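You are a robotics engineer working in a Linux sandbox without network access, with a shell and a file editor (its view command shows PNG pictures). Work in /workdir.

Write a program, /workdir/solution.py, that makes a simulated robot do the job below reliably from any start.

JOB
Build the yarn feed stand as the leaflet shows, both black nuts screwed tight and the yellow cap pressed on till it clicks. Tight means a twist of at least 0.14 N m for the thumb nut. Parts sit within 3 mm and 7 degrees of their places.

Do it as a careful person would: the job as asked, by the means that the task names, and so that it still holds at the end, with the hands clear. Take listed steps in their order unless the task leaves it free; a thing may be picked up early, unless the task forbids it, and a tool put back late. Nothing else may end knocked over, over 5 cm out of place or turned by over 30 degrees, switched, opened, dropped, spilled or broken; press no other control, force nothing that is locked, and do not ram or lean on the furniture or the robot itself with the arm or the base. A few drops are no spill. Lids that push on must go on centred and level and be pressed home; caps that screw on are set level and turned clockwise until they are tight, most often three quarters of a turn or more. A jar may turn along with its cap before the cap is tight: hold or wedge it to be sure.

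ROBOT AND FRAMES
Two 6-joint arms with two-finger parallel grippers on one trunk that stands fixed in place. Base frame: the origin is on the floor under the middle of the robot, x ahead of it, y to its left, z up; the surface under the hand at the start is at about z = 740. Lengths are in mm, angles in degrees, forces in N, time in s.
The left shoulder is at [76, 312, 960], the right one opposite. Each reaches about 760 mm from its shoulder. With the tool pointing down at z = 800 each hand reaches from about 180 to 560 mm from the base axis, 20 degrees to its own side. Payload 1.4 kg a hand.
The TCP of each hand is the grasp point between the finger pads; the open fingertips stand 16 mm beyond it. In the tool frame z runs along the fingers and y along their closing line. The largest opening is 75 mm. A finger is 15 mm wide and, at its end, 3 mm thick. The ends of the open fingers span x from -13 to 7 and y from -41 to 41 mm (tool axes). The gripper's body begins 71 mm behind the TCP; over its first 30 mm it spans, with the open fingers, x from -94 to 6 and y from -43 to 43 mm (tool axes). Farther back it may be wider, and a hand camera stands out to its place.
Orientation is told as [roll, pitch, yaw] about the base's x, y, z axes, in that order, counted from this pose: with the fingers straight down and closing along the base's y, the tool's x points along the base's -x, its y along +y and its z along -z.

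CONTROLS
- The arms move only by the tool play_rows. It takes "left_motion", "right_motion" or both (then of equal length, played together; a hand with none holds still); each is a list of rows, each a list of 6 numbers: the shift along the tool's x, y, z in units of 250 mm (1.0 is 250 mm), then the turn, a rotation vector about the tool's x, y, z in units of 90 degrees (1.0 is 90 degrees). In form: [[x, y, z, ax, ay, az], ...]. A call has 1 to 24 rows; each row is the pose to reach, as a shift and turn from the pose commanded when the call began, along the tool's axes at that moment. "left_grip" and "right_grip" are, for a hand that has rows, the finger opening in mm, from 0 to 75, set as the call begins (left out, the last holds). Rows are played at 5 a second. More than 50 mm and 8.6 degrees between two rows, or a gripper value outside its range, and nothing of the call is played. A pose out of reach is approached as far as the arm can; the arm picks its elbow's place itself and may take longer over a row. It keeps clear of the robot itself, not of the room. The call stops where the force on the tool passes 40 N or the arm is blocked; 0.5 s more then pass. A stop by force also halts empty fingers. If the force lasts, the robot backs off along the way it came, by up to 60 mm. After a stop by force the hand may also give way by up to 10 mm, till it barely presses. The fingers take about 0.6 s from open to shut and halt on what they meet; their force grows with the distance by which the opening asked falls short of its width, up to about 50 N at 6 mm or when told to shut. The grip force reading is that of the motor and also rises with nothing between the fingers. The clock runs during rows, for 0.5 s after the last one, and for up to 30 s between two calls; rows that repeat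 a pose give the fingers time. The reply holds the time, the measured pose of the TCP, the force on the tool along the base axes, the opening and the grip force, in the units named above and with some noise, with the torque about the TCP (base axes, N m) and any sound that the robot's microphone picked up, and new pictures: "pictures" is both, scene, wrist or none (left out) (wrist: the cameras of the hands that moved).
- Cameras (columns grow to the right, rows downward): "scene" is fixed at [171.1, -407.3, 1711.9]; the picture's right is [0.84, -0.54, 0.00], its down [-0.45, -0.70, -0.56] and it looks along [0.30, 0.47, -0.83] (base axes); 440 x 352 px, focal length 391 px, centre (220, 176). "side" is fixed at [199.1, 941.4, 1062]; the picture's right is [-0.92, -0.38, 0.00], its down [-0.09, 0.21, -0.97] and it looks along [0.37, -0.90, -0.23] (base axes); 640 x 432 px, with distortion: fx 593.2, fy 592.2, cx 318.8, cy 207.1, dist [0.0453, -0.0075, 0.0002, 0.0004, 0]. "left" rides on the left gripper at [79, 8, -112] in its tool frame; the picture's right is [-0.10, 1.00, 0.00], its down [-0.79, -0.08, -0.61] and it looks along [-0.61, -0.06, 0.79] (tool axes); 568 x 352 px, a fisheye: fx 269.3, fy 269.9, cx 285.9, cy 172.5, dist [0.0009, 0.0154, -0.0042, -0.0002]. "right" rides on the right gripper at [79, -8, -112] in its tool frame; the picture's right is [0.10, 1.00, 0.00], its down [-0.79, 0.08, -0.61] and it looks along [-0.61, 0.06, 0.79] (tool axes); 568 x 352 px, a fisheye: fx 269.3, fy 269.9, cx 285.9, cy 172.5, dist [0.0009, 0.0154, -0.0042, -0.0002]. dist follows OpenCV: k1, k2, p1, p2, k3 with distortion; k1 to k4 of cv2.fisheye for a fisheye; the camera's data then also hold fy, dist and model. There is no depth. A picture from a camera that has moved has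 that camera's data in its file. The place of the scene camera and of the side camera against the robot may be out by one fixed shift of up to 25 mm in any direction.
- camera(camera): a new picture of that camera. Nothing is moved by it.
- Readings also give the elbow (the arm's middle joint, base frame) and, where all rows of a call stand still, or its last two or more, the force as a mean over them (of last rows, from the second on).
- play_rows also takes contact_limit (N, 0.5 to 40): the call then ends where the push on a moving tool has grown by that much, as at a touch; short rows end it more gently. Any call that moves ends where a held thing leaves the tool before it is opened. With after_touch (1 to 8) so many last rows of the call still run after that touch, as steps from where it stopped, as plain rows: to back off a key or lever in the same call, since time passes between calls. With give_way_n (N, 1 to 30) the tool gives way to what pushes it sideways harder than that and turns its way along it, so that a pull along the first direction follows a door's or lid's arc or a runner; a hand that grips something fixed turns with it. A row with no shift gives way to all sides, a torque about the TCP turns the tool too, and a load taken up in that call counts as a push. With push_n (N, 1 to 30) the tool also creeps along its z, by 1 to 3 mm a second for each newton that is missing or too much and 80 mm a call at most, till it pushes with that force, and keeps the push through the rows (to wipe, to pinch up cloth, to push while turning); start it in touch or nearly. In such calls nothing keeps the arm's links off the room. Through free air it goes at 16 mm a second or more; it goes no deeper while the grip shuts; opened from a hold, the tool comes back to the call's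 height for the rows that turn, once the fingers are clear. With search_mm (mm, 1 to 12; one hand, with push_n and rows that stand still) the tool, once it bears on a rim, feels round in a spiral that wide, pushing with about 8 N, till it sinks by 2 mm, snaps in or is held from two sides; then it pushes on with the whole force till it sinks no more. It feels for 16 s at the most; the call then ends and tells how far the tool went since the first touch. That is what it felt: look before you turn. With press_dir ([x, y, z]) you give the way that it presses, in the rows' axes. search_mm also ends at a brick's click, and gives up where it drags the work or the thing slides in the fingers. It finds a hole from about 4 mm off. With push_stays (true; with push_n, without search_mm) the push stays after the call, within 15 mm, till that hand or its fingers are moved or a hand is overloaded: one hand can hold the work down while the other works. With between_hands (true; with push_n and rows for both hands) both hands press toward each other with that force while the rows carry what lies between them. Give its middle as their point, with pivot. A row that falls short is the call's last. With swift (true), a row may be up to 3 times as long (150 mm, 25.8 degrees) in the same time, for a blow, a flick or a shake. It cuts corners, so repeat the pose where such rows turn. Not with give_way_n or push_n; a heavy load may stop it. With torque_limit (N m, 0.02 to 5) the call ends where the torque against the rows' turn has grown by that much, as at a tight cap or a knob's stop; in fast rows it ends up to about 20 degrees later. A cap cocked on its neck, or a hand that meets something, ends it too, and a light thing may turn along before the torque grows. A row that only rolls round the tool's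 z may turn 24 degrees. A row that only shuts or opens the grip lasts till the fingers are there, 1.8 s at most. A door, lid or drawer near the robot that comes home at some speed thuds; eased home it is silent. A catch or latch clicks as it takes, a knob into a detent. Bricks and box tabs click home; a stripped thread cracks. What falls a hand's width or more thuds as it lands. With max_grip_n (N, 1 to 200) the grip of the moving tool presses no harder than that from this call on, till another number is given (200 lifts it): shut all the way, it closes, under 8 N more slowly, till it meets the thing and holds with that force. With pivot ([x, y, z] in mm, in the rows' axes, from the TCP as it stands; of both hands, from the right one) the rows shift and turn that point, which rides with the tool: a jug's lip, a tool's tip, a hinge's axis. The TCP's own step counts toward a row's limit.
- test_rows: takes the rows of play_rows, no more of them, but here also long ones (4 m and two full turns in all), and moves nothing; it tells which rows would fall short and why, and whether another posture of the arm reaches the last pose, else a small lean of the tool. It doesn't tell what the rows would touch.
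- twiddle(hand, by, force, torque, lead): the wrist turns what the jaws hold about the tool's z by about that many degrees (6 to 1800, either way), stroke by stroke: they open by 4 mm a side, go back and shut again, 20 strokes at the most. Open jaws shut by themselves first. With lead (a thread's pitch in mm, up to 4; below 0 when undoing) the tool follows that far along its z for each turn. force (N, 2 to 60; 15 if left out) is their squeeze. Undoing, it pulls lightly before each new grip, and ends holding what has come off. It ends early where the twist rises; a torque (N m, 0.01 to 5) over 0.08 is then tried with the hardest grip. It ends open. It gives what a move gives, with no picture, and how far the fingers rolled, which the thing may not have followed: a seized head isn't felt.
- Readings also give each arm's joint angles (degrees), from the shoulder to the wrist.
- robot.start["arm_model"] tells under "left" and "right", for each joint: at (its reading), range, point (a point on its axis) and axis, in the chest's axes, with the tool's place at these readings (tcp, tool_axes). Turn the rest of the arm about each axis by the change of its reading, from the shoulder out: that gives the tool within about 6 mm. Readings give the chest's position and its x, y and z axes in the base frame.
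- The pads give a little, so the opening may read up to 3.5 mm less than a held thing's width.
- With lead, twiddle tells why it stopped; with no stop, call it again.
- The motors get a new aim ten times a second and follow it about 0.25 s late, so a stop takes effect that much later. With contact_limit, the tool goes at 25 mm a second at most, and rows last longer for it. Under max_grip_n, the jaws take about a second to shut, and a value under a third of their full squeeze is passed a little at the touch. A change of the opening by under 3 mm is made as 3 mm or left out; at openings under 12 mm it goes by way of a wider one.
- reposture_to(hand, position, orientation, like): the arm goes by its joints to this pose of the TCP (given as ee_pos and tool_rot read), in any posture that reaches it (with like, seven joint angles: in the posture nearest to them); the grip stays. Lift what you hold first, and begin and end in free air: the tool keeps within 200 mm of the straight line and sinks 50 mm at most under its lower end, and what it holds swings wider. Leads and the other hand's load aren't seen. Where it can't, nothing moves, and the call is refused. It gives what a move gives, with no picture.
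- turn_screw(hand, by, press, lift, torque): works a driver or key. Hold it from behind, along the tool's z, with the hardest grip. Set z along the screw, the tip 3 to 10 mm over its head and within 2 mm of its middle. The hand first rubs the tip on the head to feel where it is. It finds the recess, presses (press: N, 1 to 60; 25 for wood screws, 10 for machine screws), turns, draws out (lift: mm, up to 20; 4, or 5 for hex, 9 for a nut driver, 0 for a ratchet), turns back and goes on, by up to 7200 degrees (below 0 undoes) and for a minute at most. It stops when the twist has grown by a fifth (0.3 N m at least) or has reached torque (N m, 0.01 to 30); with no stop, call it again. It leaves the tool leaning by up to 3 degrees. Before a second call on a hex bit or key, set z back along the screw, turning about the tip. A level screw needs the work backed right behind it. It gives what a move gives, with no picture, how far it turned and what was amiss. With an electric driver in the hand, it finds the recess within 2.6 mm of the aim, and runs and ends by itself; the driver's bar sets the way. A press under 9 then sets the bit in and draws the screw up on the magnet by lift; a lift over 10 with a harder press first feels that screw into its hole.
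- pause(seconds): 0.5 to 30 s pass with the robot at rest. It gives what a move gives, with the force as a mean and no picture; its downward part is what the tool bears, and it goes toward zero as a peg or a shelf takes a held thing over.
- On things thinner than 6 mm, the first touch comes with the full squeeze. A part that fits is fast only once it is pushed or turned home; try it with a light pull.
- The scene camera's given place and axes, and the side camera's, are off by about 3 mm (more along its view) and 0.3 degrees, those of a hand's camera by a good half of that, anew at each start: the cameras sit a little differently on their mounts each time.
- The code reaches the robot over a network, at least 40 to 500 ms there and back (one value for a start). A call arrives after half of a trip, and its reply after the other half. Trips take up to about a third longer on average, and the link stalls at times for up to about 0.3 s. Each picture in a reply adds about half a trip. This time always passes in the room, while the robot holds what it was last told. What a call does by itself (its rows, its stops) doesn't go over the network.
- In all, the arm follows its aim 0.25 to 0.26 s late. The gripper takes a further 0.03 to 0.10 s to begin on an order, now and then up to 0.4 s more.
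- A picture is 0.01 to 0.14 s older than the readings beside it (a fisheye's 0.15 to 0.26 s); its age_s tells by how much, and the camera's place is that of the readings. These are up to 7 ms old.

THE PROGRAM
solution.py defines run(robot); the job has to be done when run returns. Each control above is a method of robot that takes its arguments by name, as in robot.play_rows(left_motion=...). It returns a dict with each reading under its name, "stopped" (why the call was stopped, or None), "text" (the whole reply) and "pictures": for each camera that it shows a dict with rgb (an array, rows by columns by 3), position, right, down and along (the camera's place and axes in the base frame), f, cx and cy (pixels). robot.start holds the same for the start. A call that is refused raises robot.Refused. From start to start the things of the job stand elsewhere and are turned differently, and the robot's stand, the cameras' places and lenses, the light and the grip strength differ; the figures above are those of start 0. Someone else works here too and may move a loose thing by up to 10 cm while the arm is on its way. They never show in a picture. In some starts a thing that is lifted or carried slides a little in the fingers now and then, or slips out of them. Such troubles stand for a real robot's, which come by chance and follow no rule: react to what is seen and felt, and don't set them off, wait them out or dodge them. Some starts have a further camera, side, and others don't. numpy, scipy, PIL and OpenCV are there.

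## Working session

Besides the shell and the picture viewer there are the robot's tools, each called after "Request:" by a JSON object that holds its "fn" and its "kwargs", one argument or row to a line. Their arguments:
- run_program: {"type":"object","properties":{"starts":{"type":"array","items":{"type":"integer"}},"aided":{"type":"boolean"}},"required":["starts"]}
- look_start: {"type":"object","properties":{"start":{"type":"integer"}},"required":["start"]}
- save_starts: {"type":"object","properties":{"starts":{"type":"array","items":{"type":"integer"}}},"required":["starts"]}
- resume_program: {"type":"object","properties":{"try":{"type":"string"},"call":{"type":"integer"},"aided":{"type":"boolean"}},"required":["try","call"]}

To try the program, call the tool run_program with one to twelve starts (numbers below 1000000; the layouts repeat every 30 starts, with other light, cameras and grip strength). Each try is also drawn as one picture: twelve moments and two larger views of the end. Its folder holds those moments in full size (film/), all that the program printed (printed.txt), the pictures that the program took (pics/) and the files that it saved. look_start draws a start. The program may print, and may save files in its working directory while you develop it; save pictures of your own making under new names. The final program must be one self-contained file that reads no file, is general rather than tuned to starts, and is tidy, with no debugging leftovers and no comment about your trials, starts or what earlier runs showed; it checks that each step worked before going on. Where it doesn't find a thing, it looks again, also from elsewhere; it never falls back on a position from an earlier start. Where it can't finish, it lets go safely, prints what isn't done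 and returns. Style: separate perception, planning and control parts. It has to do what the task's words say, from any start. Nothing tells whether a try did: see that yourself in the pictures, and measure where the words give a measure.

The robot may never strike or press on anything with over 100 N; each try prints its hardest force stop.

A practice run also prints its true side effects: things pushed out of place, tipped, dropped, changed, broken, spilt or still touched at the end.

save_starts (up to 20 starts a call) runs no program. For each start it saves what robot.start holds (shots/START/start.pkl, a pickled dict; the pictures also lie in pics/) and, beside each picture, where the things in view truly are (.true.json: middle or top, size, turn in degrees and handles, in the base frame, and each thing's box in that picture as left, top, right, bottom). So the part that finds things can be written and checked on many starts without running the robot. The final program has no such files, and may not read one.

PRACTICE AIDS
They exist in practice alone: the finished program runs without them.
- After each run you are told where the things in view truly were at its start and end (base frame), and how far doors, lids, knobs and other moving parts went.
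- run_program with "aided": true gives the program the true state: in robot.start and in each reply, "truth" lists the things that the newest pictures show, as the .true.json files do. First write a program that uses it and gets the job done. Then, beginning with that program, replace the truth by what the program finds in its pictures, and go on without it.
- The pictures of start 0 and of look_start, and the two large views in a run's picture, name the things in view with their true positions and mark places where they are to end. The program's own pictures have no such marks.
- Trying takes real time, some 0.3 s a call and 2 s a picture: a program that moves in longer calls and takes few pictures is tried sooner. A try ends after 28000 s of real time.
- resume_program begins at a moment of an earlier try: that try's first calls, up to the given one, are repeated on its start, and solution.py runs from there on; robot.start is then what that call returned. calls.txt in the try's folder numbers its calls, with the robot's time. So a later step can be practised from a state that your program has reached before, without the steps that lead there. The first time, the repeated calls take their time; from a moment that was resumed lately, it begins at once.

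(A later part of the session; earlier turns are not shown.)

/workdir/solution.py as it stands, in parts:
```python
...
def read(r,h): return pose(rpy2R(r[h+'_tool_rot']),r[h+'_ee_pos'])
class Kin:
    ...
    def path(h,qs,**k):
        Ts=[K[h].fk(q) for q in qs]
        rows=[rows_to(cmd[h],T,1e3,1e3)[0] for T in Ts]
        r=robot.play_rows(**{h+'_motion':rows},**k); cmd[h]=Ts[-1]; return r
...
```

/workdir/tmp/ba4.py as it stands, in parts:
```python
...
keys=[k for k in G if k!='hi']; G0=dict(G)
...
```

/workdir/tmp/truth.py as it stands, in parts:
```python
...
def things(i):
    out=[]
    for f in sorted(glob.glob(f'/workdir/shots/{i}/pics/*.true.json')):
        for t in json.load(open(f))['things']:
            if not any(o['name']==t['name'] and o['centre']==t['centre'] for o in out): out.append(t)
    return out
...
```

View /workdir/start0/pics/000_side.png

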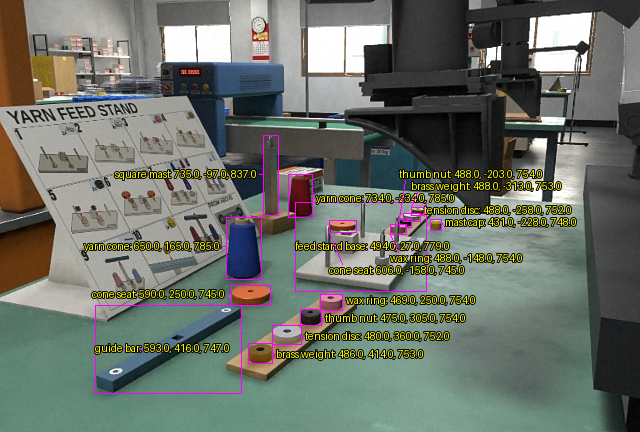

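View /workdir/start0/pics/000_scene.png

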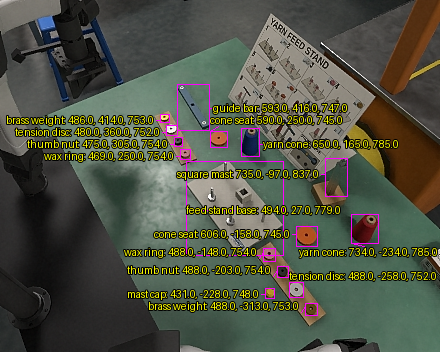

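View /workdir/tmp/leaf.png

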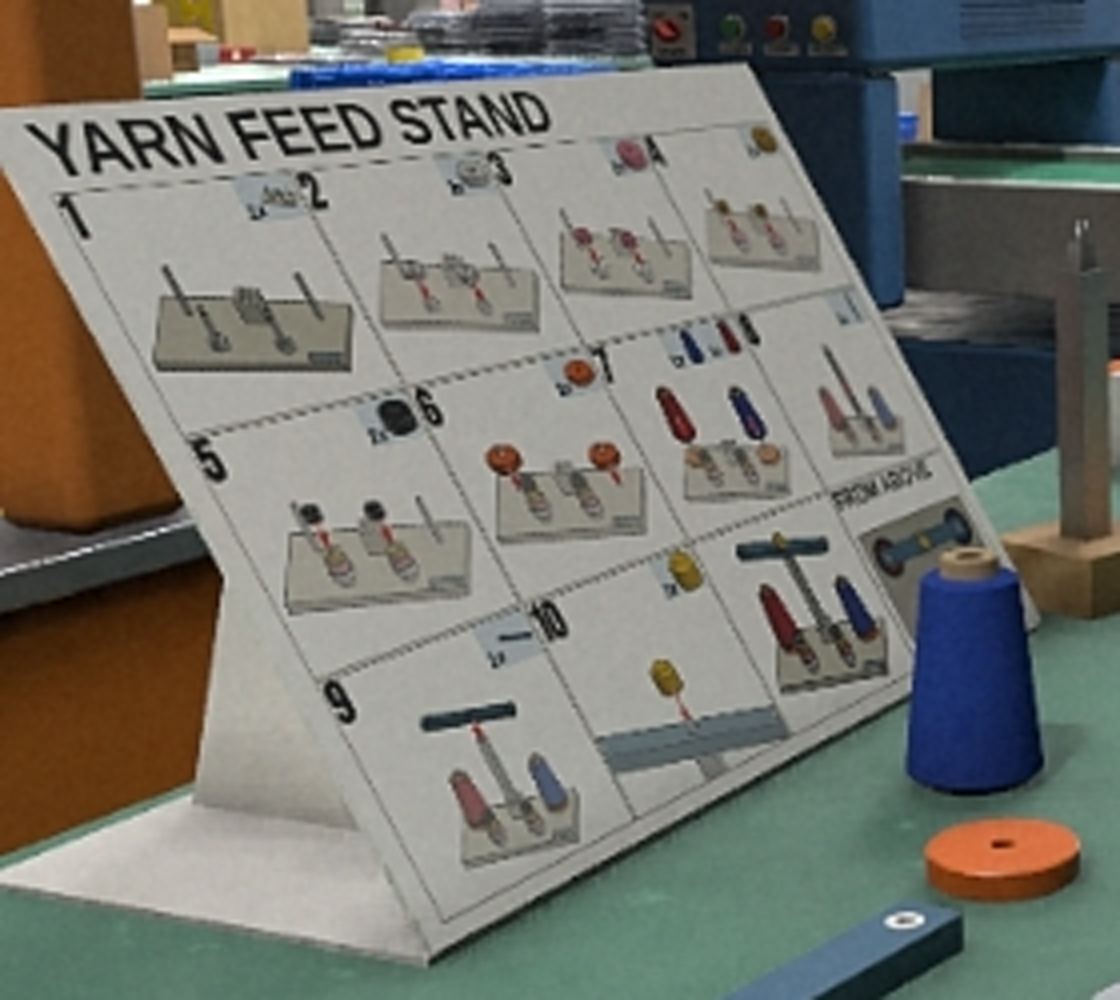

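```bash
cd /workdir; cat tmp/ba4.py; cat tmp/o20.txt | tail -40; cat tmp/col2.py; cat tmp/reach.py; cat dev/mont.py; python3 -c "
import pickle
S=pickle.load(open('shots/0/start.pkl','rb'))
print(S.keys()); print(S['arm_model']); print({k:(v if k!='rgb' else v.shape) for k,v in S['pictures']['left'].items()})
"; cat shots/0/pics/*scene.true.json | head -c 1500
```

```text
from ba import *
W,G,V=pickle.load(open(sys.argv[1],'rb'))
if 'ba0' in sys.argv[1]:
    G.update(px=42,py=-42,nx=90,ha=32,hb=32,hh=30,lx=100,ly=-54,la=22,lb=5.5,gx=90,nh=75,nt=78)
st=int(sys.argv[2]); W0=world(st)
keys=[k for k in G if k!='hi']; G0=dict(G)
nG,nW=len(keys),len(W)
def refit(R,sig,free):
    n=nG+3*nW+6*len(V); H=np.zeros((n,n)); b=np.zeros(n); rs=[]
    for vi,(h,r,C) in enumerate(V):
        p=r['pictures'][h]; L=Lens(p); img=p['rgb'].astype(np.float32)
        for wi,(idx,P,D) in enumerate(visible(W,G,C,L,h)):
            if len(idx)<3: continue
            k,T=W[wi]; uv,nr,l=normals(L,C,P,D); off,g=find_edges(img,uv,nr,R,sig)
            res=lambda P,C=C: ((L.project(app(inv(C),P))-uv)*nr).sum(1)
            cols=[];J=[]; eye=app(inv(T),C[:3,3]); P0=shape(k,G,eye)[0][idx]
            if free:
                for gi,key in enumerate(keys):
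                    if key[0] not in OWN[k]: continue
                    P1=shape(k,{**G,key:G[key]+.01},eye)[0][idx]
                    if abs(P1-P0).max()>1e-6: cols.append(gi); J.append(res(app(T,P1))*100)
            for a,e in enumerate((0,1,5)):
                x=np.zeros(6); x[e]=1e-4; cols.append(nG+3*wi+a); J.append(res(app(T@twist(x),P0))*1e4)
            for e in range(6):
                x=np.zeros(6); x[e]=1e-4; cols.append(nG+3*nW+6*vi+e); J.append(res(P,C@twist(x))*1e4)
            J=np.array(J).T; w=np.minimum(l/3,1)*np.clip((g-3)/12,0,1)/(1+(off/(sig*.5))**2)
            H[np.ix_(cols,cols)]+=J.T@(J*w[:,None]); b[cols]+=J.T@(w*off); rs+=list(off[w>.1])
    for gi,key in enumerate(keys):
        s=.03 if key in('pa',) else 3; H[gi,gi]+=1/s**2; b[gi]+=(G0[key]-G[key])/s**2
    for wi in range(nW):
        d=inv(W[wi][1])@W0[wi][1]; i=nG+3*wi; sd=np.array([.4,.4,.01 if W[wi][0] not in('square mast',) else .01])
        H[range(i,i+3),range(i,i+3)]+=1/sd**2; b[i:i+3]+=np.r_[d[:2,3],logr(d[:3,:3])[2]]/sd**2
    i=nG+3*nW; H[range(i,n),range(i,n)]+=np.tile([.02]*3+[300]*3,len(V))
    x=np.linalg.solve(H,b)
    for gi,key in enumerate(keys): G[key]+=x[gi]
    for wi in range(nW): a=x[nG+3*wi:][:3]; W[wi][1]=W[wi][1]@twist([a[0],a[1],0,0,0,a[2]])
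    for vi in range(len(V)): V[vi][2]=V[vi][2]@twist(x[i+6*vi:][:6])
    print(R,np.median(np.abs(rs)),len(rs),flush=True)
OWN={'feed stand base':'pcstnkl','strip':'s','guide bar':'g','yarn cone':'c','mast cap':'q','square mast':'mh',**R}
for R_,sig,free in [(7,5,0),(5,3,0),(4,2,0),(3,2,0)]+[(3,1.5,1)]*2+[(2,1,1)]*3: refit(R_,sig,free)
print({k:round(float(v),2) for k,v in G.items()})
pickle.dump((W,G,V),open(f'tmp/bc{st}.pkl','wb'))
for i,(h,r,C) in enumerate(V):
    p=r['pictures'][h]; C0=campose(p); T0=read(r,h); T=C@inv(C0)@T0
    cv2.imwrite(f'tmp/ov{st}_{i}.png',draw(W,G,C,Lens(p),h,p['rgb']))
2 0.19541382789611816 45685
{'pa': 129.92, 'pb': 74.36, 'pt': 12.52, 'px': 44.98, 'py': -39.64, 'cr': 10.6, 'ch': 25.25, 'sr': 3.89, 'sh': 54.41, 'tr': 3.12, 'th': 67.66, 'nx': 90.22, 'ny': 35.39, 'nr': 3.88, 'nh': 76.66, 'nt': 78.44, 'ntr': 2.52, 'ky': 35.48, 'ka': 16.06, 'kh': 43.24, 'ki': 8.99, 'lx': 100.2, 'ly': -53.29, 'la': 24.83, 'lb': 4.86, 'dr': 17.11, 'dh': 8.84, 'di': 3.85, 'wr': 15.06, 'wh': 11.73, 'wi': 3.79, 'br': 12.87, 'bh': 9.6, 'bi': 3.84, 'ur': 12.65, 'uh': 11.51, 'ui': 2.68, 'er': 26.87, 'eh': 9.53, 'ei': 3.81, 'sa': 109.99, 'sb': 25.72, 'st': 7.19, 'ga': 105.14, 'gb': 11.87, 'gh': 12.05, 'gi': 5.43, 'gx': 89.72, 'gr': 6.51, 'gs': 2.47, 'c0': 26.52, 'c1': 18.69, 'cz': 79.98, 'ct': 10.99, 'ctz': 88.94, 'ci': 4.59, 'q0': 10.87, 'qz': 12.2, 'q1': 7.07, 'qt': 16.43, 'ma': 9.0, 'mz': 158.64, 'mb': 4.65, 'mt': 171.72, 'mp': 1.39, 'mh': 182.57, 'ha': 34.62, 'hb': 35.41, 'hh': 30.57, 'hi': 9.5}
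from ba import *
import collections
D=collections.defaultdict(list)
def balance(rgb):
    f=cv2.GaussianBlur(rgb.astype(np.float32),(0,0),.8)+1
    r,b=f[...,0]/f[...,1],f[...,2]/f[...,1]
    g=(r>.55)&(r<.85)&(b>.68)&(b<.98)&(b>r)&(f[...,1]>45)
    t=np.median(f[g],0); return f/t*np.array([.72,1,.84],np.float32)
for fn in('ba1','bc20','bc11'):
  W,G,V=pickle.load(open(f'tmp/{fn}.pkl','rb'))
  for h,r,C in V:
    p=r['pictures'][h]; L=Lens(p); hsv=cv2.cvtColor(balance(p['rgb']),cv2.COLOR_RGB2HSV)
    lab=np.zeros((352,568),np.uint8); names=['table']; 
    items=[]
    for k,T in W:
        g=G
        if k=='feed stand base': 
            items+=[('plate',T,np.vstack([rect(x,0,z,10,74,4,8)[0] for z in(0,12.5)])) for x in range(-120,121,20)]
        elif k=='strip': items+=[('wood',T,np.vstack([rect(x,0,z,10,26,4,8)[0] for z in(0,7.5)])) for x in range(-100,101,20)]
    first=len(items)
    for k,T in W:
        if k=='square mast': items+=[('block',T,np.vstack([rect(0,0,z,35,35,6,6)[0] for z in(0,31)])),('mast',T,np.vstack([rect(0,0,z,9,9,6,6)[0] for z in(31,165)]))]
        elif k=='guide bar': items+=[('bar',T,np.vstack([rect(x,0,z,10,12,4,4)[0] for z in(0,12.5)])) for x in range(-70,71,20)]
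        elif k not in('strip','feed stand base'): items.append((k+('' if k!='yarn cone' else 'B' if T[1,3]>0 else 'R'),T,shape(k,G,app(inv(T),C[:3,3]))[0]))
    items=items[:first]+sorted(items[first:],key=lambda i:-np.linalg.norm(i[1][:3,3]-C[:3,3]))
    q=np.mgrid[300:700:4,-350:450:4].reshape(2,-1).T; u=L.project(app(inv(C),np.c_[q,np.full(len(q),740)])); lab[:]=255
    for a in u.round().astype(int): cv2.circle(lab,tuple(map(int,a)),3,0,-1)
    for n,T,P in items:
        if n not in names: names.append(n)
        Q=app(inv(C)@T,P)
        if Q[:,2].min()<10: continue
        cv2.fillConvexPoly(lab,cv2.convexHull(L.project(Q).round().astype(np.int32)),names.index(n))
    for i,n in enumerate(names):
        m=cv2.erode((lab==i).astype(np.uint8),np.ones((5,5)))*(MASK[h]==0)
        x=hsv[m>0]
        if len(x)>30: D[n].append(x[np.random.choice(len(x),200)])
for n,v in D.items():
    v=np.vstack(v); v[:,0]=(v[:,0]+60)%360-60
    print('%16s'%n,*[np.percentile(v[:,k],[3,15,50,85,97]).round(0 if k==0 else 2) for k in range(3)])
from ba import *
S=pickle.load(open('shots/0/start.pkl','rb'))
K={h:Kin(S,h) for h in('left','right')}
def ok(h,az,tilt,p,roll=0):
    s=1 if h=='left' else -1
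    a=np.degrees(np.arctan2(p[1]-300*s,p[0]-60))
    q0=np.radians([-a*s,50,60,60-tilt,90,0])
    q,e=K[h].ik(tool(az,tilt,p,roll),q0)
    return e<.5 and np.degrees(q[2])>28,np.degrees(q)
def mint(h,az,p,ts=range(-10,91,5)):
    r=[t for t in ts if ok(h,az,t,p)[0]]
    return (r[0],r[-1]) if r else None
for i in range(30):
    T={t['name']+('' if t['name']!='yarn cone' else 'L' if t['centre'][1]>30 else 'R'):t for t in truth.things(i)}
    B=planar(*T['feed stand base']['centre'][:2],740,T['feed stand base']['yaw']); by=T['feed stand base']['yaw']
    g=T['guide bar']; Gp=planar(*g['centre'][:2],740,g['yaw']); m=T['square mast']
    ts=range(0,46,15)
    pk=[(o,mint('left',g['yaw'],app(Gp,[-o,0,12]),ts),mint('left',g['yaw']+180,app(Gp,[o,0,12]),ts)) for o in(25,)]
    pl=[(o,mint('left',by,app(B,[-o,35,205]),range(0,91,10))) for o in(25,60)]
    mp=[(a,mint('right',a,[*m['centre'][:2],850],range(30,91,10))) for a in(m['yaw']+90,m['yaw']+180)]
    print(i,g['centre'][:2],g['yaw'],'bar pick',pk[0][1:],'place',pl,'mast',mp,mint('right',by+90,app(B,[0,35,150]),range(20,91,10)))
import sys,cv2,numpy as np,glob,os
def mont(files,out,cols=3,scale=1.0,flip=True):
    ims=[]
    for f in files:
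        im=cv2.imread(f)
        if flip and ('left' in f or 'right' in f): im=np.ascontiguousarray(im[::-1,::-1])
        im=cv2.resize(im,(int(568*scale),int(352*scale)),interpolation=cv2.INTER_CUBIC)
        cv2.putText(im,os.path.basename(f)[:-4],(5,20),0,.6,(0,255,255),2); ims.append(im)
    while len(ims)%cols: ims.append(ims[0]*0)
    cv2.imwrite(out,np.vstack([np.hstack(ims[i:i+cols]) for i in range(0,len(ims),cols)]))
if __name__=='__main__':
    d=sys.argv[1]; cols=int(sys.argv[2]); sc=float(sys.argv[3])
    fs=[]
    for n in sys.argv[4:]: fs+=sorted(glob.glob(f'{d}/pics/{n}*.png'))
    mont(fs,'/workdir/tmp/m.png',cols,sc)
dict_keys(['stopped', 'text', 'time_s', 'left_ee_pos', 'left_tool_rot', 'left_ft_force', 'left_wrist_torque', 'left_gripper_width', 'left_grasp_force', 'left_joint angles', 'left_elbow', 'right_ee_pos', 'right_tool_rot', 'right_ft_force', 'right_wrist_torque', 'right_gripper_width', 'right_grasp_force', 'right_joint angles', 'right_elbow', 'chest position', 'chest axes', 'pictures', 'arm_model'])
{'left': {'at': [-36.63, 5.01, 0.0, 101.85, 73.39, 90.18, -36.06], 'range': [[-148.0, 173.0], [-88.0, 118.0], [0.0, 0.0], [2.0, 175.0], [-88.0, 88.0], [2.0, 178.0], [-118.0, 118.0]], 'point': [[60.0, 300.0, -40.9], [76.1, 311.9, 0.0], [76.1, 311.9, 0.0], [94.6, 325.7, 263.0], [296.7, 476.0, 249.4], [328.1, 499.4, 175.2], [296.2, 475.8, 140.1]], 'axis': [[0.0, 0.0, -1.0], [-0.5967, 0.8025, 0.0], [0.0, 0.0, 0.0], [-0.5967, 0.8025, 0.0], [-0.5967, 0.8025, 0.0], [0.8025, 0.5967, -0.0042], [0.0053, 0.0, 1.0]], 'slides': [False, False, False, False, False, False, False], 'tcp': [251.5, 475.4, 9.3], 'tool_axes': [[-0.9999, -0.01, 0.0053], [-0.01, 1.0, 0.0001], [-0.0053, 0.0, -1.0]]}, 'right': {'at': [-30.03, 6.11, 0.0, 100.58, 74.35, 90.25, -29.4], 'range':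 [[-148.0, 173.0], [-88.0, 118.0], [0.0, 0.0], [2.0, 175.0], [-88.0, 88.0], [2.0, 178.0], [-118.0, 118.0]], 'point': [[60.0, -300.0, -40.9], [77.3, -310.0, 0.0], [77.3, -310.0, 0.0], [101.6, -324.0, 262.5], [319.7, -450.1, 249.6], [352.8, -469.2, 174.9], [317.9, -449.3, 140.3]], 'axis': [[0.0, 0.0, 1.0], [0.5004, 0.8658, 0.0], [0.0, 0.0, 0.0], [0.5004, 0.8658, 0.0], [0.5004, 0.8658, 0.0], [-0.8656, 0.5003, 0.018], [-0.0178, 0.0052, -0.9998]], 'slides': [False, False, False, False, False, False, False], 'tcp': [271.6, -448.1, 10.2], 'tool_axes': [[-0.9998, 0.0109, 0.0179], [0.011, 0.9999, 0.005], [-0.0178, 0.0052, -0.9998]]}}
{'position': array([ 173.3,  482. , 1082.9]), 'right': array([ 0.0874,  0.9961, -0.0018]), 'down': array([ 0.7916, -0.0684,  0.6073]), 'along': array([ 0.6048, -0.0545, -0.7945]), 'f': 269.3, 'cx': 285.9, 'cy': 172.5, 'fy': 269.9, 'dist': array([ 0.0009,  0.0154, -0.0042, -0.0002]), 'model': 'fisheye', 'age_s': 0.215, 'rgb': (352, 568, 3)}
{"time_s": 0.0, "things": [{"name": "feed stand base", "centre": [494.0, 27.0, 779.0], "size": [260.0, 150.0, 79.0], "yaw": -89.0, "tilt": 0, "foot_top_z": [740.0, 819.0], "box": [186, 161, 283, 255]}, {"name": "tension disc", "centre": [480.0, 360.0, 752.0], "size": [34.0, 34.0, 9.0], "yaw": -96.0, "tilt": 0, "foot_top_z": [748.0, 757.0], "box": [166, 125, 177, 135]}, {"name": "wax ring", "centre": [469.0, 250.0, 754.0], "size": [30.0, 30.0, 12.0], "yaw": -96.0, "tilt": 0, "foot_top_z": [748.0, 760.0], "box": [180, 149, 190, 159]}, {"name": "brass weight", "centre": [486.0, 414.0, 753.0], "size": [26.0, 26.0, 10.0], "yaw": -96.0, "tilt": 0, "foot_top_z": [748.0, 758.0], "box": [160, 114, 169, 122]}, {"name": "cone seat", "centre": [590.0, 250.0, 745.0], "size": [54.0, 54.0, 11.0], "yaw": -100.0, "tilt": 0, "foot_top_z":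 [740.0, 751.0], "box": [210, 131, 227, 147]}, {"name": "yarn cone", "centre": [734.0, -234.0, 785.0], "size": [54.0, 54.0, 90.0], "yaw": -63.0, "tilt": 0, "foot_top_z": [740.0, 830.0], "box": [351, 214, 378, 243]}, {"name": "tension disc", "centre": [488.0, -258.0, 752.0], "size": [34.0, 34.0, 9.0], "yaw": -90.0, "tilt": 0, "foot_top_z": [748.0, 757.0], "box": [289, 282, 303, 297]}, {"name": "wax ring", "centre": [488.0, -148.0, 754.0], "size": [30.0, 30.0, 12.0], "yaw": -90.0, "tilt": 0, "foot_top_z": [748.0, 760.0], "box": [263, 248, 275, 261]}, {"name": "brass weight", "centre": [488.0, -313.0, 753.0], "size": [26.0, 26.0, 10.0], "yaw": -90.0, "tilt": 0, "
```

```bash
cd /workdir; cat tmp/f2.py; python3 tmp/f2.py 2>&1 | tail -30; python3 -c "
import pickle
S,L=pickle.load(open('runs/006_start20/log.pkl','rb'))
r=L[3][-1]; print(r['text']); print([k for k in r])
"
```

```text
from ba import *
from scipy.optimize import least_squares
S,LOG=pickle.load(open('runs/006_start20/log.pkl','rb'))
X=[inv(read(r,h))@campose(r['pictures'][h]) for tag,h,T,r in LOG if h=='left']; X=np.mean(X,0); L=Lens(LOG[0][3]['pictures']['left']); print(X)
def tri(s,obs):
    f=lambda p: np.concatenate([L.project(app(inv(X),[p[0],s*(p[1]+w/2),p[2]]))-uv for w,uv in obs])
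    r=least_squares(f,[0,0,0]); print(r.x,np.abs(r.fun).max())
tri(-1,[(75,(215,141)),(50,(236,138.5)),(25,(259,136)),(0,(283.5,134))])
tri(1,[(75,(357,128.5)),(50,(334.5,130)),(25,(311,132)),(0,(286,134))])
tri(-1,[(75,(120.5,255)),(50,(146,258)),(25,(175.5,259)),(0,(212,260))])
tri(-1,[(75,(162,258)),(50,(193,259)),(25,(228,259))])
tri(1,[(75,(469,255)),(50,(439,262)),(25,(404,270))])
tri(1,[(75,(382,156)),(50,(356,158)),(25,(329,161)),(0,(298,163))])
tri(1,[(75,(446,210)),(50,(417,215)),(25,(384,218))])
tri(-1,[(75,(171,241)),(50,(202,241)),(25,(236,240))])
tri(1,[(75,(292,267)),(50,(252,269)),(25,(215,269))])
# far edge on the pad plane
for uv in[(220,150),(221,160),(222,200),(223,250),(224,290)]:
    d=X[:3,:3]@L.ray(uv); t=(-37.5-X[1,3])/d[1]; print(uv,X[:3,3]+t*d)
[[  -0.1    -0.79   -0.61   78.7 ]
 [   1.     -0.08   -0.06    7.57]
 [   0.     -0.61    0.79 -113.34]
 [   0.      0.      0.      1.  ]]
[9.28 0.76 9.55] 0.5505221422810678
[9.55 1.07 9.07] 0.5900908663972473
[  9.67  23.27 -66.3 ] 1.3124345021737156
[  7.19   6.01 -64.44] 0.19121234857203717
[  5.99  24.88 -72.47] 1.335892553366648
[ 10.45   6.55 -18.69] 1.3690758285512743
[  9.45  22.33 -53.56] 0.6279057906376977
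[  8.37   3.83 -57.5 ] 0.19984084086476628
[  6.67 -35.12 -68.05] 0.2810473817842194
(220, 150) [  1.44 -37.5   12.2 ]
(221, 160) [ -3.47 -37.5    9.3 ]
(222, 200) [-18.65 -37.5   -7.53]
(223, 250) [-34.88 -37.5  -29.71]
(224, 290) [-46.46 -37.5  -48.04]
time_s: 13.6
left_ee_pos: [460.1, 72.4, 857.5]
left_tool_rot: [0.6, -12.5, -27.8]
left_ft_force: [-1.2, -0.2, -1.4]
left_mean force: [-1.12, 0.01, -1.28]
left_wrist_torque: [0.0, 0.03, 0.04]
left_gripper_width: 74.9
left_grasp_force: 0.1
left_joint angles: [29.8, 44.2, 0.0, 70.6, 52.8, 91.0, 2.0]
left_elbow: [237.1, 199.1, 1149.0]
right_ee_pos: [270.8, -447.1, 969.3]
right_tool_rot: [-0.1, 0.6, -0.6]
right_ft_force: [-0.2, 0.6, 0.3]
right_mean force: [-0.1, -0.2, -0.03]
right_wrist_torque: [-0.02, 0.01, 0.01]
right_gripper_width: 74.9
right_grasp_force: 0.0
right_joint angles: [-29.8, 5.3, 0.0, 101.6, 73.6, 90.4, -29.2]
right_elbow: [98.9, -322.2, 1222.9]
left joints allow a turn about the tool's z of: [120.0, -120.0]
chest position: [-0.1, -0.0, 960.0]
chest axes: [[1.0, 0.0, 0.0], [0.0, 1.0, 0.0], [0.0, 0.0, 1.0]]
['stopped', 'text', 'time_s', 'left_ee_pos', 'left_tool_rot', 'left_ft_force', 'left_mean force', 'left_wrist_torque', 'left_gripper_width', 'left_grasp_force', 'left_joint angles', 'left_elbow', 'right_ee_pos', 'right_tool_rot', 'right_ft_force', 'right_mean force', 'right_wrist_torque', 'right_gripper_width', 'right_grasp_force', 'right_joint angles', 'right_elbow', "left joints allow a turn about the tool's z of", 'chest position', 'chest axes', 'pictures']
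```

View /workdir/tmp/ov20_1.png

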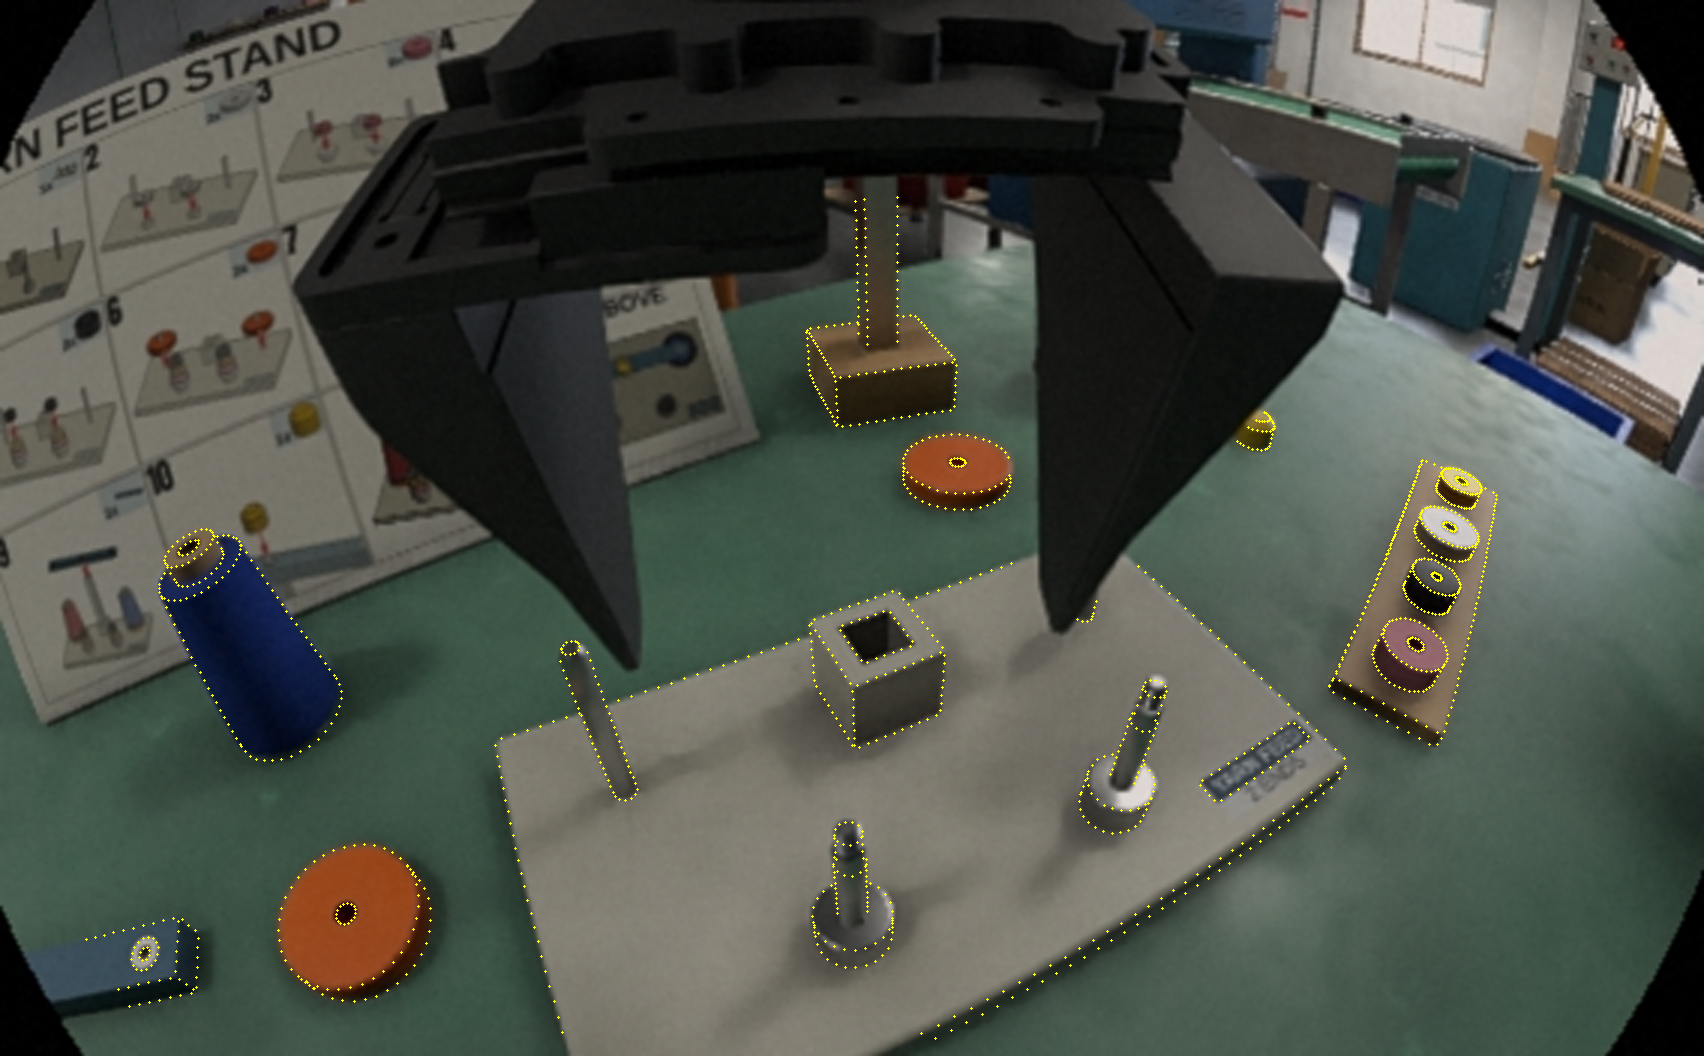

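```bash
cd /workdir; cat tmp/f1.py; python3 tmp/f1.py 2>&1 | tail -30; head -c 1500 runs/006_start20/calls.txt
```

```text
from ba import *
S,LOG=pickle.load(open('runs/006_start20/log.pkl','rb'))
ims=[]
for tag,h,T,r in LOG:
    if tag=='grip' and h=='left':
        print(r[h+'_gripper_width'])
        im=(255*(r['pictures'][h]['rgb'][100:340,110:480,::-1]/255)**.6).astype(np.uint8)
        im=cv2.resize(im,None,fx=2.5,fy=2.5,interpolation=cv2.INTER_CUBIC)
        for x in range(120,480,40): cv2.line(im,(int((x-110+.5)*2.5),0),(int((x-110+.5)*2.5),12),(0,0,255)); cv2.putText(im,str(x),(int((x-110)*2.5)-12,25),0,.4,(0,0,255))
        for y in range(120,340,20): cv2.line(im,(0,int((y-100+.5)*2.5)),(12,int((y-100+.5)*2.5)),(0,0,255)); cv2.putText(im,str(y),(14,int((y-100)*2.5)+4),0,.4,(0,0,255))
        ims.append(im)
cv2.imwrite('tmp/c.png',np.vstack([np.hstack(ims[:2]),np.hstack(ims[2:])]))
49.9
25.0
0.0
74.9
1 3.2 s play_rows
2 4.4 s play_rows
3 6.7 s play_rows
4 7.9 s play_rows
5 8.9 s play_rows
6 10.1 s play_rows
7 12.4 s play_rows
8 13.6 s play_rows
9 14.8 s play_rows
10 16.0 s play_rows
11 17.0 s play_rows
12 18.2 s play_rows
13 20.3 s play_rows
14 21.5 s play_rows
15 23.9 s play_rows
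16 25.1 s play_rows
17 26.2 s play_rows
18 27.4 s play_rows
19 29.7 s play_rows
20 30.9 s play_rows
21 31.9 s play_rows
22 33.1 s play_rows
23 34.2 s play_rows
24 35.4 s play_rows
25 37.6 s play_rows
26 38.8 s play_rows
27 40.1 s play_rows
28 41.3 s play_rows
29 43.5 s play_rows
30 44.7 s play_rows
31 46.2 s play_rows
32 47.4 s play_rows
33 49.2 s play_rows
34 50.5 s play_rows
35 52.9 s play_rows
36 54.1 s play_rows
37 56.2 s play_rows
38 57.6 s play_rows
39 58.8 s play_rows
40 60.2 s play_rows
41 61.4 s play_rows
42 62.9 s play_rows
43 64.1 s play_rows
44 65.7 s play_rows
45 66.9 s play_rows
46 69.2 s play_rows
47 72.6 s play_rows
48 73.8 s play_rows
49 76.1 s play_rows
50 77.3 s play_rows
51 78.3 s play_rows
52 79.5 s play_rows
53 81.8 s play_rows
54 83.0 s play_rows
55 84.0 s play_rows
56 85.2 s play_rows
57 86.3 s play_rows
58 87.5 s play_rows
59 89.4 s play_rows
60 90.6 s play_rows
61 92.8 s play_rows
62 94.0 s play_rows
63 95.1 s play_rows
64 96.3 s play_rows
65 98.5 s play_rows
66 99.7 s play_rows
67 100.8 s play_rows
68 102.0 s play_rows
69 103.1 s play_rows
70 104.3 s play_rows
71 106.5 s play_rows
72 107.7 s play_rows
73 109.0 s play_rows
74 110.2 s play_rows
75 112.4 s play_rows
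76 11
```

```bash
cd /workdir; grep -l "backlash\|tanh\|sag" tmp/*.py; cat tmp/a6.py; python3 tmp/a6.py 2>&1 | tail -30
```

```text
tmp/a6.py
from ba import *
from scipy.optimize import least_squares
def grav(K,q):
    T,P,A=K.fk(q,True)
    pts=[((P[1]+P[2])/2,1.2,2),((P[2]+P[3])/2,1.0,3),(P[3],.4,3),(P[4],.4,4),(app(T,[-40,0,-110]),.9,6)]
    return np.array([sum(-m*9.81e-3*np.cross(A[j],p-P[j])[2] for p,m,k in pts if j<k) for j in range(6)])
for st in(20,11):
  W,G,V=pickle.load(open(f'tmp/bc{st}.pkl','rb'))
  S=pickle.load(open(f'shots/{st}/start.pkl','rb'))
  for h in('left','right'):
    K=Kin(S,h); D=[]
    for hh,r,C in V:
        if hh!=h: continue
        p=r['pictures'][h]; C0=campose(p); T0=read(r,h)
        q=np.radians(np.array(r[h+'_joint angles'])[K.k]); qc,_=K.ik(r['cmd'],q)
        D.append((q,q-qc,T0,inv(T0)@C0,C,grav(K,q)))
    for name,sd in(('off+mount',[3]*6+[0]*6+[0]*6+[2]*3+[.2]*3+[0]*3),('+sag',[3]*6+[0,.5,.5,1,1,1]+[0]*6+[2]*3+[.2]*3+[0]*3),('+dq',[3]*6+[0,.5,.5,1,1,1]+[.5]*6+[2]*3+[.2]*3+[0]*3),('+base',[3]*6+[0,.5,.5,1,1,1]+[.5]*6+[2]*3+[.2]*3+[3]*3)):
        sd=np.array(sd,float)
        def f(z,raw=False):
            x=z*sd; o=[]
            for q,dq,T0,X,C,g in D:
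                H=pose(np.eye(3),x[24:27])@K.fk(q+np.radians(x[:6]+x[6:12]*g)+x[12:18]*dq)@inv(K.fk(q))@T0@X@twist(np.r_[x[18:21],np.radians(x[21:24])])
                a,b=H@inv(X),C@inv(X)
                o.append(np.r_[a[:3,3]-b[:3,3],np.degrees(logr(a[:3,:3]@b[:3,:3].T))])
            return np.array(o) if raw else np.r_[(np.array(o)/[.5,.5,.5,.1,.1,.1]).ravel(),z]
        r=least_squares(f,np.zeros(27)); x=r.x*sd
        print(st,h,name,'rms',f(r.x,True).std(0))
        if name=='+dq': print('   off',x[:6],'sag',x[6:12],'dq',x[12:18],'mount',x[18:24])
print(D[0][-1],D[6][-1])
20 left off+mount rms [0.79 1.73 1.17 0.13 0.21 0.15]
20 left +sag rms [0.71 1.74 0.93 0.16 0.1  0.15]
20 left +dq rms [0.62 1.42 0.76 0.16 0.08 0.12]
   off [-0.26  1.31 -1.16  1.62  1.3   1.52] sag [ 0.    0.03 -0.15  0.77  0.27 -0.  ] dq [0.59 0.07 0.03 0.   0.2  0.11] mount [-0.34 -0.27  3.72  0.48 -0.08 -0.06]
20 left +base rms [0.29 0.41 0.33 0.13 0.04 0.12]
20 right off+mount rms [0.77 1.16 0.78 0.1  0.15 0.11]
20 right +sag rms [0.75 1.15 0.71 0.09 0.09 0.11]
20 right +dq rms [0.63 0.68 0.45 0.05 0.07 0.08]
   off [ 0.87  0.79 -1.33  0.98  3.13  2.66] sag [ 0.    0.01 -0.01  0.44  0.21 -0.03] dq [0.55 0.06 0.02 0.06 0.19 0.16] mount [ 0.96 -1.07 -0.12  0.26 -0.04 -0.04]
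20 right +base rms [0.37 0.5  0.26 0.05 0.07 0.08]
11 left off+mount rms [0.69 0.96 0.73 0.17 0.16 0.15]
11 left +sag rms [0.57 0.97 0.63 0.15 0.07 0.15]
11 left +dq rms [0.41 0.59 0.42 0.14 0.05 0.11]
   off [-0.3   0.28 -0.2   0.15 -0.1  -0.3 ] sag [-0.    0.04 -0.08  0.56  0.36  0.02] dq [0.44 0.06 0.04 0.01 0.17 0.09] mount [-0.42 -2.85  1.13  0.34  0.03  0.03]
11 left +base rms [0.36 0.54 0.38 0.15 0.06 0.11]
11 right off+mount rms [0.66 0.97 0.65 0.17 0.13 0.2 ]
11 right +sag rms [0.65 0.97 0.56 0.14 0.09 0.19]
11 right +dq rms [0.54 0.85 0.29 0.12 0.06 0.15]
   off [-0.3  -0.33  0.86 -0.01 -0.15 -0.06] sag [ 0.    0.07 -0.2   0.48  1.26  0.07] dq [ 0.67  0.06  0.04  0.03  0.22 -0.06] mount [ 0.25  0.86 -5.32 -0.11  0.09  0.06]
11 right +base rms [0.53 0.81 0.28 0.12 0.07 0.16]
[ 0.   12.59  5.92  0.48 -0.01 -0.  ] [ 0.   13.16  6.37  1.07 -0.02 -0.  ]
```

```bash
mkdir -p /workdir/src && cd /workdir/src && cat > a_geometry.py <<'EOF'
"""Builds the yarn feed stand with two arms and their hand cameras.

Geometry    rigid motions, convex solids, the arm's joint chain
Models      the shapes and colours of the parts and of the gripper
Perception  fits the shapes to pictures; one filter holds the parts' places and the arms' errors
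Planning    grasps, viewpoints and routes that are within reach and keep clear of things
Control     moves of the soft joints, with their friction allowed for
Job         the leaflet's steps, each checked before the next

Lengths are in mm, angles in radians, forces in N.
"""
from itertools import product

import cv2
import numpy as np
from scipy.spatial import ConvexHull
from scipy.spatial.transform import Rotation

DEG = np.pi / 180
UP = np.array([0.0, 0.0, 1.0])
TABLE_Z = 740.0
TOOL_DOWN = np.diag([-1.0, 1.0, -1.0])
RANDOM = np.random.default_rng(0)


# ======================================================================================
# Geometry
# ======================================================================================

def skew(v):
    return np.cross(np.eye(3), np.asarray(v, float)[..., None, :])


def rotation(vector):
    """Rotation matrices of rotation vectors."""
    angle = np.linalg.norm(vector, axis=-1)[..., None, None] + 1e-12
    k = skew(vector) / angle
    return np.eye(3) + np.sin(angle) * k + (1 - np.cos(angle)) * k @ k


def pose(turn, place):
    place = np.asarray(place, float)
    result = np.zeros(np.broadcast_shapes(turn.shape[:-2], place.shape[:-1]) + (4, 4))
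    result[..., :3, :3], result[..., :3, 3], result[..., 3, 3] = turn, place, 1
    return result


def shift(x=0.0, y=0.0, z=0.0):
    return pose(np.eye(3), [x, y, z])


def upright(place, yaw=0.0):
    return pose(rotation(np.multiply.outer(yaw, UP)), place)


def invert(frame):
    back = np.swapaxes(frame[..., :3, :3], -1, -2)
    return pose(back, -(back @ frame[..., :3, 3:])[..., 0])


def apply(frame, points):
    """Points (n, 3) or one point, given in the frame, in the frame's parent."""
    points = np.asarray(points, float)
    place = frame[..., :3, 3] if points.ndim == 1 else frame[..., None, :3, 3]
    return points @ np.swapaxes(frame[..., :3, :3], -1, -2) + place


def twist(six):
    """The motion made of a shift (first three) and a rotation vector (last three)."""
    six = np.asarray(six, float)
    return pose(rotation(six[..., 3:]), six[..., :3])


def untwist(frame):
    turn = Rotation.from_matrix(frame[..., :3, :3]).as_rotvec()
    return np.concatenate([frame[..., :3, 3], turn], axis=-1)


def adjoint(frame):
    """Takes small twists in the frame's axes to twists in its parent's."""
    result = np.zeros((6, 6))
    result[:3, :3] = result[3:, 3:] = frame[:3, :3]
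    result[:3, 3:] = skew(frame[:3, 3]) @ frame[:3, :3]
    return result


def spread(shifts, turns):
    """Covariance of a twist with these standard deviations."""
    return np.diag(np.r_[np.broadcast_to(shifts, 3), np.broadcast_to(turns, 3)] ** 2.0)


def yaw_of(frame):
    return np.arctan2(frame[1, 0], frame[0, 0])


def lean_of(frame):
    return np.arccos(np.clip(frame[2, 2], -1, 1))


def wrap(angle, period=2 * np.pi):
    return (angle + period / 2) % period - period / 2


def line(start, end, step=2.5):
    """Samples of an edge: rows of a point and the stretch of edge that it stands for."""
    start, end = np.asarray(start, float), np.asarray(end, float)
    count = int(np.clip(np.linalg.norm(end - start) / step, 2, 50))
    stride = (end - start) / count
    return np.c_[start + np.outer(np.arange(count) + 0.5, stride), np.tile(stride, (count, 1))]


def circle(x, y, z, radius):
    count = int(np.clip(radius * 3, 12, 48))
    angle = (np.arange(count) + 0.5) * 2 * np.pi / count
    cos, sin, stride = np.cos(angle), np.sin(angle), 2 * np.pi * radius / count
    return np.c_[x + radius * cos, y + radius * sin, z + 0 * cos, -sin * stride, cos * stride, 0 * cos]


def rectangle(x, y, z, half_x, half_y):
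    corners = [(x + i * half_x, y + j * half_y, z) for i, j in ((-1, -1), (1, -1), (1, 1), (-1, 1))]
    return np.vstack([line(corners[i - 1], corners[i]) for i in range(4)])


class Solid:
    """A convex solid, kept as the planes round the given corners."""

    def __init__(self, corners, colour=None):
        self.corners, self.colour = np.array(corners, float), colour
        self.planes = np.unique(ConvexHull(self.corners).equations.round(5), axis=0)
        self.centre = (self.corners.min(0) + self.corners.max(0)) / 2
        self.radius = np.linalg.norm(self.corners - self.centre, axis=1).max()

    def distance(self, points):
        """Lower bound of the points' distances to the solid; below zero inside it."""
        to_ball = np.linalg.norm(points - self.centre, axis=-1) - self.radius
        return np.maximum((points @ self.planes[:, :3].T + self.planes[:, 3]).max(-1), to_ball)

    def hit(self, eye, rays):
        """How far each unit ray from the eye runs until it enters the solid."""
        depth = np.full(len(rays), np.inf)
        to_centre = self.centre - eye
        near = to_centre @ to_centre - (rays @ to_centre) ** 2 < self.radius ** 2
        if near.any():
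            rate = rays[near] @ self.planes[:, :3].T
            rate[np.abs(rate) < 1e-9] = 1e-9
            reach = -(self.planes[:, :3] @ eye + self.planes[:, 3] + 0.05) / rate
            enter = np.where(rate < 0, reach, -np.inf).max(1)
            leave = np.where(rate > 0, reach, np.inf).min(1)
            depth[near] = np.where((leave > enter) & (enter > 0), enter, np.inf)
        return depth


class Box(Solid):
    def __init__(self, half_x, half_y, bottom, top, colour=None, at=(0, 0)):
        feet = list(product((at[0] - half_x, at[0] + half_x), (at[1] - half_y, at[1] + half_y)))
        super().__init__([(*foot, z) for foot in feet for z in (bottom, top)], colour)
        self.outline = np.vstack([rectangle(*at, z, half_x, half_y) for z in (bottom, top)]
                                 + [line((*foot, bottom), (*foot, top)) for foot in feet])

    def edges(self, eye):
        return self.outline


class Drum(Solid):
    """An upright cylinder, or a cut cone where a top radius is given."""

    def __init__(self, radius, bottom, top, colour=None, at=(0, 0), top_radius=None):
        self.at, self.ends = at, ((radius, bottom), (top_radius or radius, top))
        super().__init__([self.rim(end, k * np.pi / 8) for end in self.ends for k in range(16)], colour)
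        self.rims = np.vstack([circle(*at, z, r) for r, z in self.ends])

    def rim(self, end, angle):
        return self.at[0] + end[0] * np.cos(angle), self.at[1] + end[0] * np.sin(angle), end[1]

    def edges(self, eye):
        (r0, z0), (r1, z1) = self.ends
        dx, dy = eye[:2] - self.at
        radius = r0 + (r1 - r0) * (eye[2] - z0) / (z1 - z0)
        facing, half = np.arctan2(dy, dx), np.arccos(np.clip(radius / np.hypot(dx, dy), -1, 1))
        flanks = [line(*(self.rim(end, facing + s * half) for end in self.ends)) for s in (-1, 1)]
        return np.vstack([self.rims] + flanks)


class Chain:
    """An arm's six joints as the robot describes them."""

    JOINTS = [0, 1, 3, 4, 5, 6]

    def __init__(self, start, side):
        model = start["arm_model"][side]
        chest = pose(np.array(start["chest axes"]).T, start["chest position"])
        self.rest = np.radians(model["at"])[self.JOINTS]
        self.limits = np.radians(model["range"])[self.JOINTS].T
        self.points = apply(chest, np.array(model["point"])[self.JOINTS])
        axes = np.array(model["axis"])[self.JOINTS] @ chest[:3, :3].T
        self.axes = axes / np.linalg.norm(axes, axis=1, keepdims=True)
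        self.tool = twist(untwist(chest @ pose(np.array(model["tool_axes"]).T, model["tcp"])))

    def links(self, joints, errors=None):
        """How each link has moved from its rest place, with small errors in the joints' seats."""
        turns = rotation(self.axes * (joints - self.rest)[..., None])
        steps = pose(turns, self.points - (turns @ self.points[..., None])[..., 0])
        if errors is not None:
            steps = pose(np.eye(3), self.points) @ twist(errors) @ pose(np.eye(3), -self.points) @ steps
        for i in range(1, 6):
            steps[..., i, :, :] = steps[..., i - 1, :, :] @ steps[..., i, :, :]
        return steps

    def forward(self, joints):
        return self.links(joints)[..., 5, :, :] @ self.tool

    def skeleton(self, links):
        """The joints' points and axes."""
        turns = links[..., :3, :3]
        return (turns @ self.points[..., None])[..., 0] + links[..., :3, 3], (turns @ self.axes[..., None])[..., 0]

    def jacobian(self, joints, point=(0, 0, 0)):
        """Speed of a point of the tool, and the tool's turning, for each joint (base axes)."""
        links = self.links(joints)
        points, axes = self.skeleton(links)
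        lever = apply(links[..., 5, :, :] @ self.tool, point)[..., None, :] - points
        return np.swapaxes(np.concatenate([np.cross(axes, lever), axes], -1), -1, -2)

    def solve(self, targets, guess, forward=None):
        """Joint angles for tool poses, and by how much each pose is missed."""
        joints = np.array(np.broadcast_to(guess, targets.shape[:-2] + (6,)))
        weight = np.repeat([1.0, 200.0], 3)
        for _ in range(25):
            tool = (forward or self.forward)(joints)
            turn = targets[..., :3, :3] @ np.swapaxes(tool[..., :3, :3], -1, -2)
            miss = untwist(pose(turn, targets[..., :3, 3] - tool[..., :3, 3])) * weight
            if np.abs(miss).max() < 0.02:
                break
            slope = self.jacobian(joints) * weight[:, None]
            back = np.swapaxes(slope, -1, -2)
            step = np.linalg.solve(back @ slope + 20 * np.eye(6), back @ miss[..., None])[..., 0]
            step /= np.maximum(1, np.abs(step).max(-1, keepdims=True) / 0.35)
            joints = np.clip(joints + step, *self.limits)
        return joints, np.linalg.norm(miss, axis=-1)
EOF
cat > b_models.py <<'EOF'


# ======================================================================================
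# Models: each shape stands on z = 0 of its own frame
# ======================================================================================

# Ranges of hue (degrees), saturation, and brightness against the table's.
COLOURS = {
    "plate": ((-180, 360), (-1, 0.15), (0.5, 9)),
    "silver": ((-180, 360), (-1, 0.17), (0.6, 9)),
    "black": ((-180, 360), (-1, 0.5), (-1, 0.6)),
    "wood": ((26, 45), (0.23, 0.6), (0.25, 9)),
    "brass": ((30, 48), (0.47, 2), (0.2, 9)),
    "yellow": ((44, 62), (0.58, 2), (0.25, 9)),
    "orange": ((12, 29), (0.55, 2), (0.25, 9)),
    "red": ((-12, 10), (0.58, 2), (0.12, 9)),
    "pink": ((-25, 10), (0.2, 0.55), (0.3, 9)),
    "blue": ((213, 240), (0.5, 2), (0.12, 9)),
    "slate": ((182, 213), (0.19, 0.55), (0.25, 9)),
}


class Shape:
    """Solids and drawn edges of a kind of thing; `period` is the yaw after which it looks the same."""

    def __init__(self, solids, marks=(), period=0.0):
        self.solids, self.marks, self.period = solids, list(marks), period
        self.colour = solids[0].colour
        corners = np.vstack([solid.corners for solid in solids])
        self.low, self.high = corners.min(0), corners.max(0)
        self.centre, self.size = (self.low + self.high) / 2, np.linalg.norm(self.high - self.low) / 2
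        self.height, self.radius = self.high[2], self.high[1]
        margin = np.clip(self.size / 2, 8, 20)
        cloud = RANDOM.uniform(solids[0].corners.min(0) - margin, solids[0].corners.max(0) + margin, (6000, 3))
        gap = solids[0].distance(cloud)
        self.inside = cloud[gap < -1][:120]
        self.around = cloud[(gap > 2) & (np.abs(cloud[:, 2] - solids[0].centre[2]) < self.height / 2)][:120]

    def edges(self, eye):
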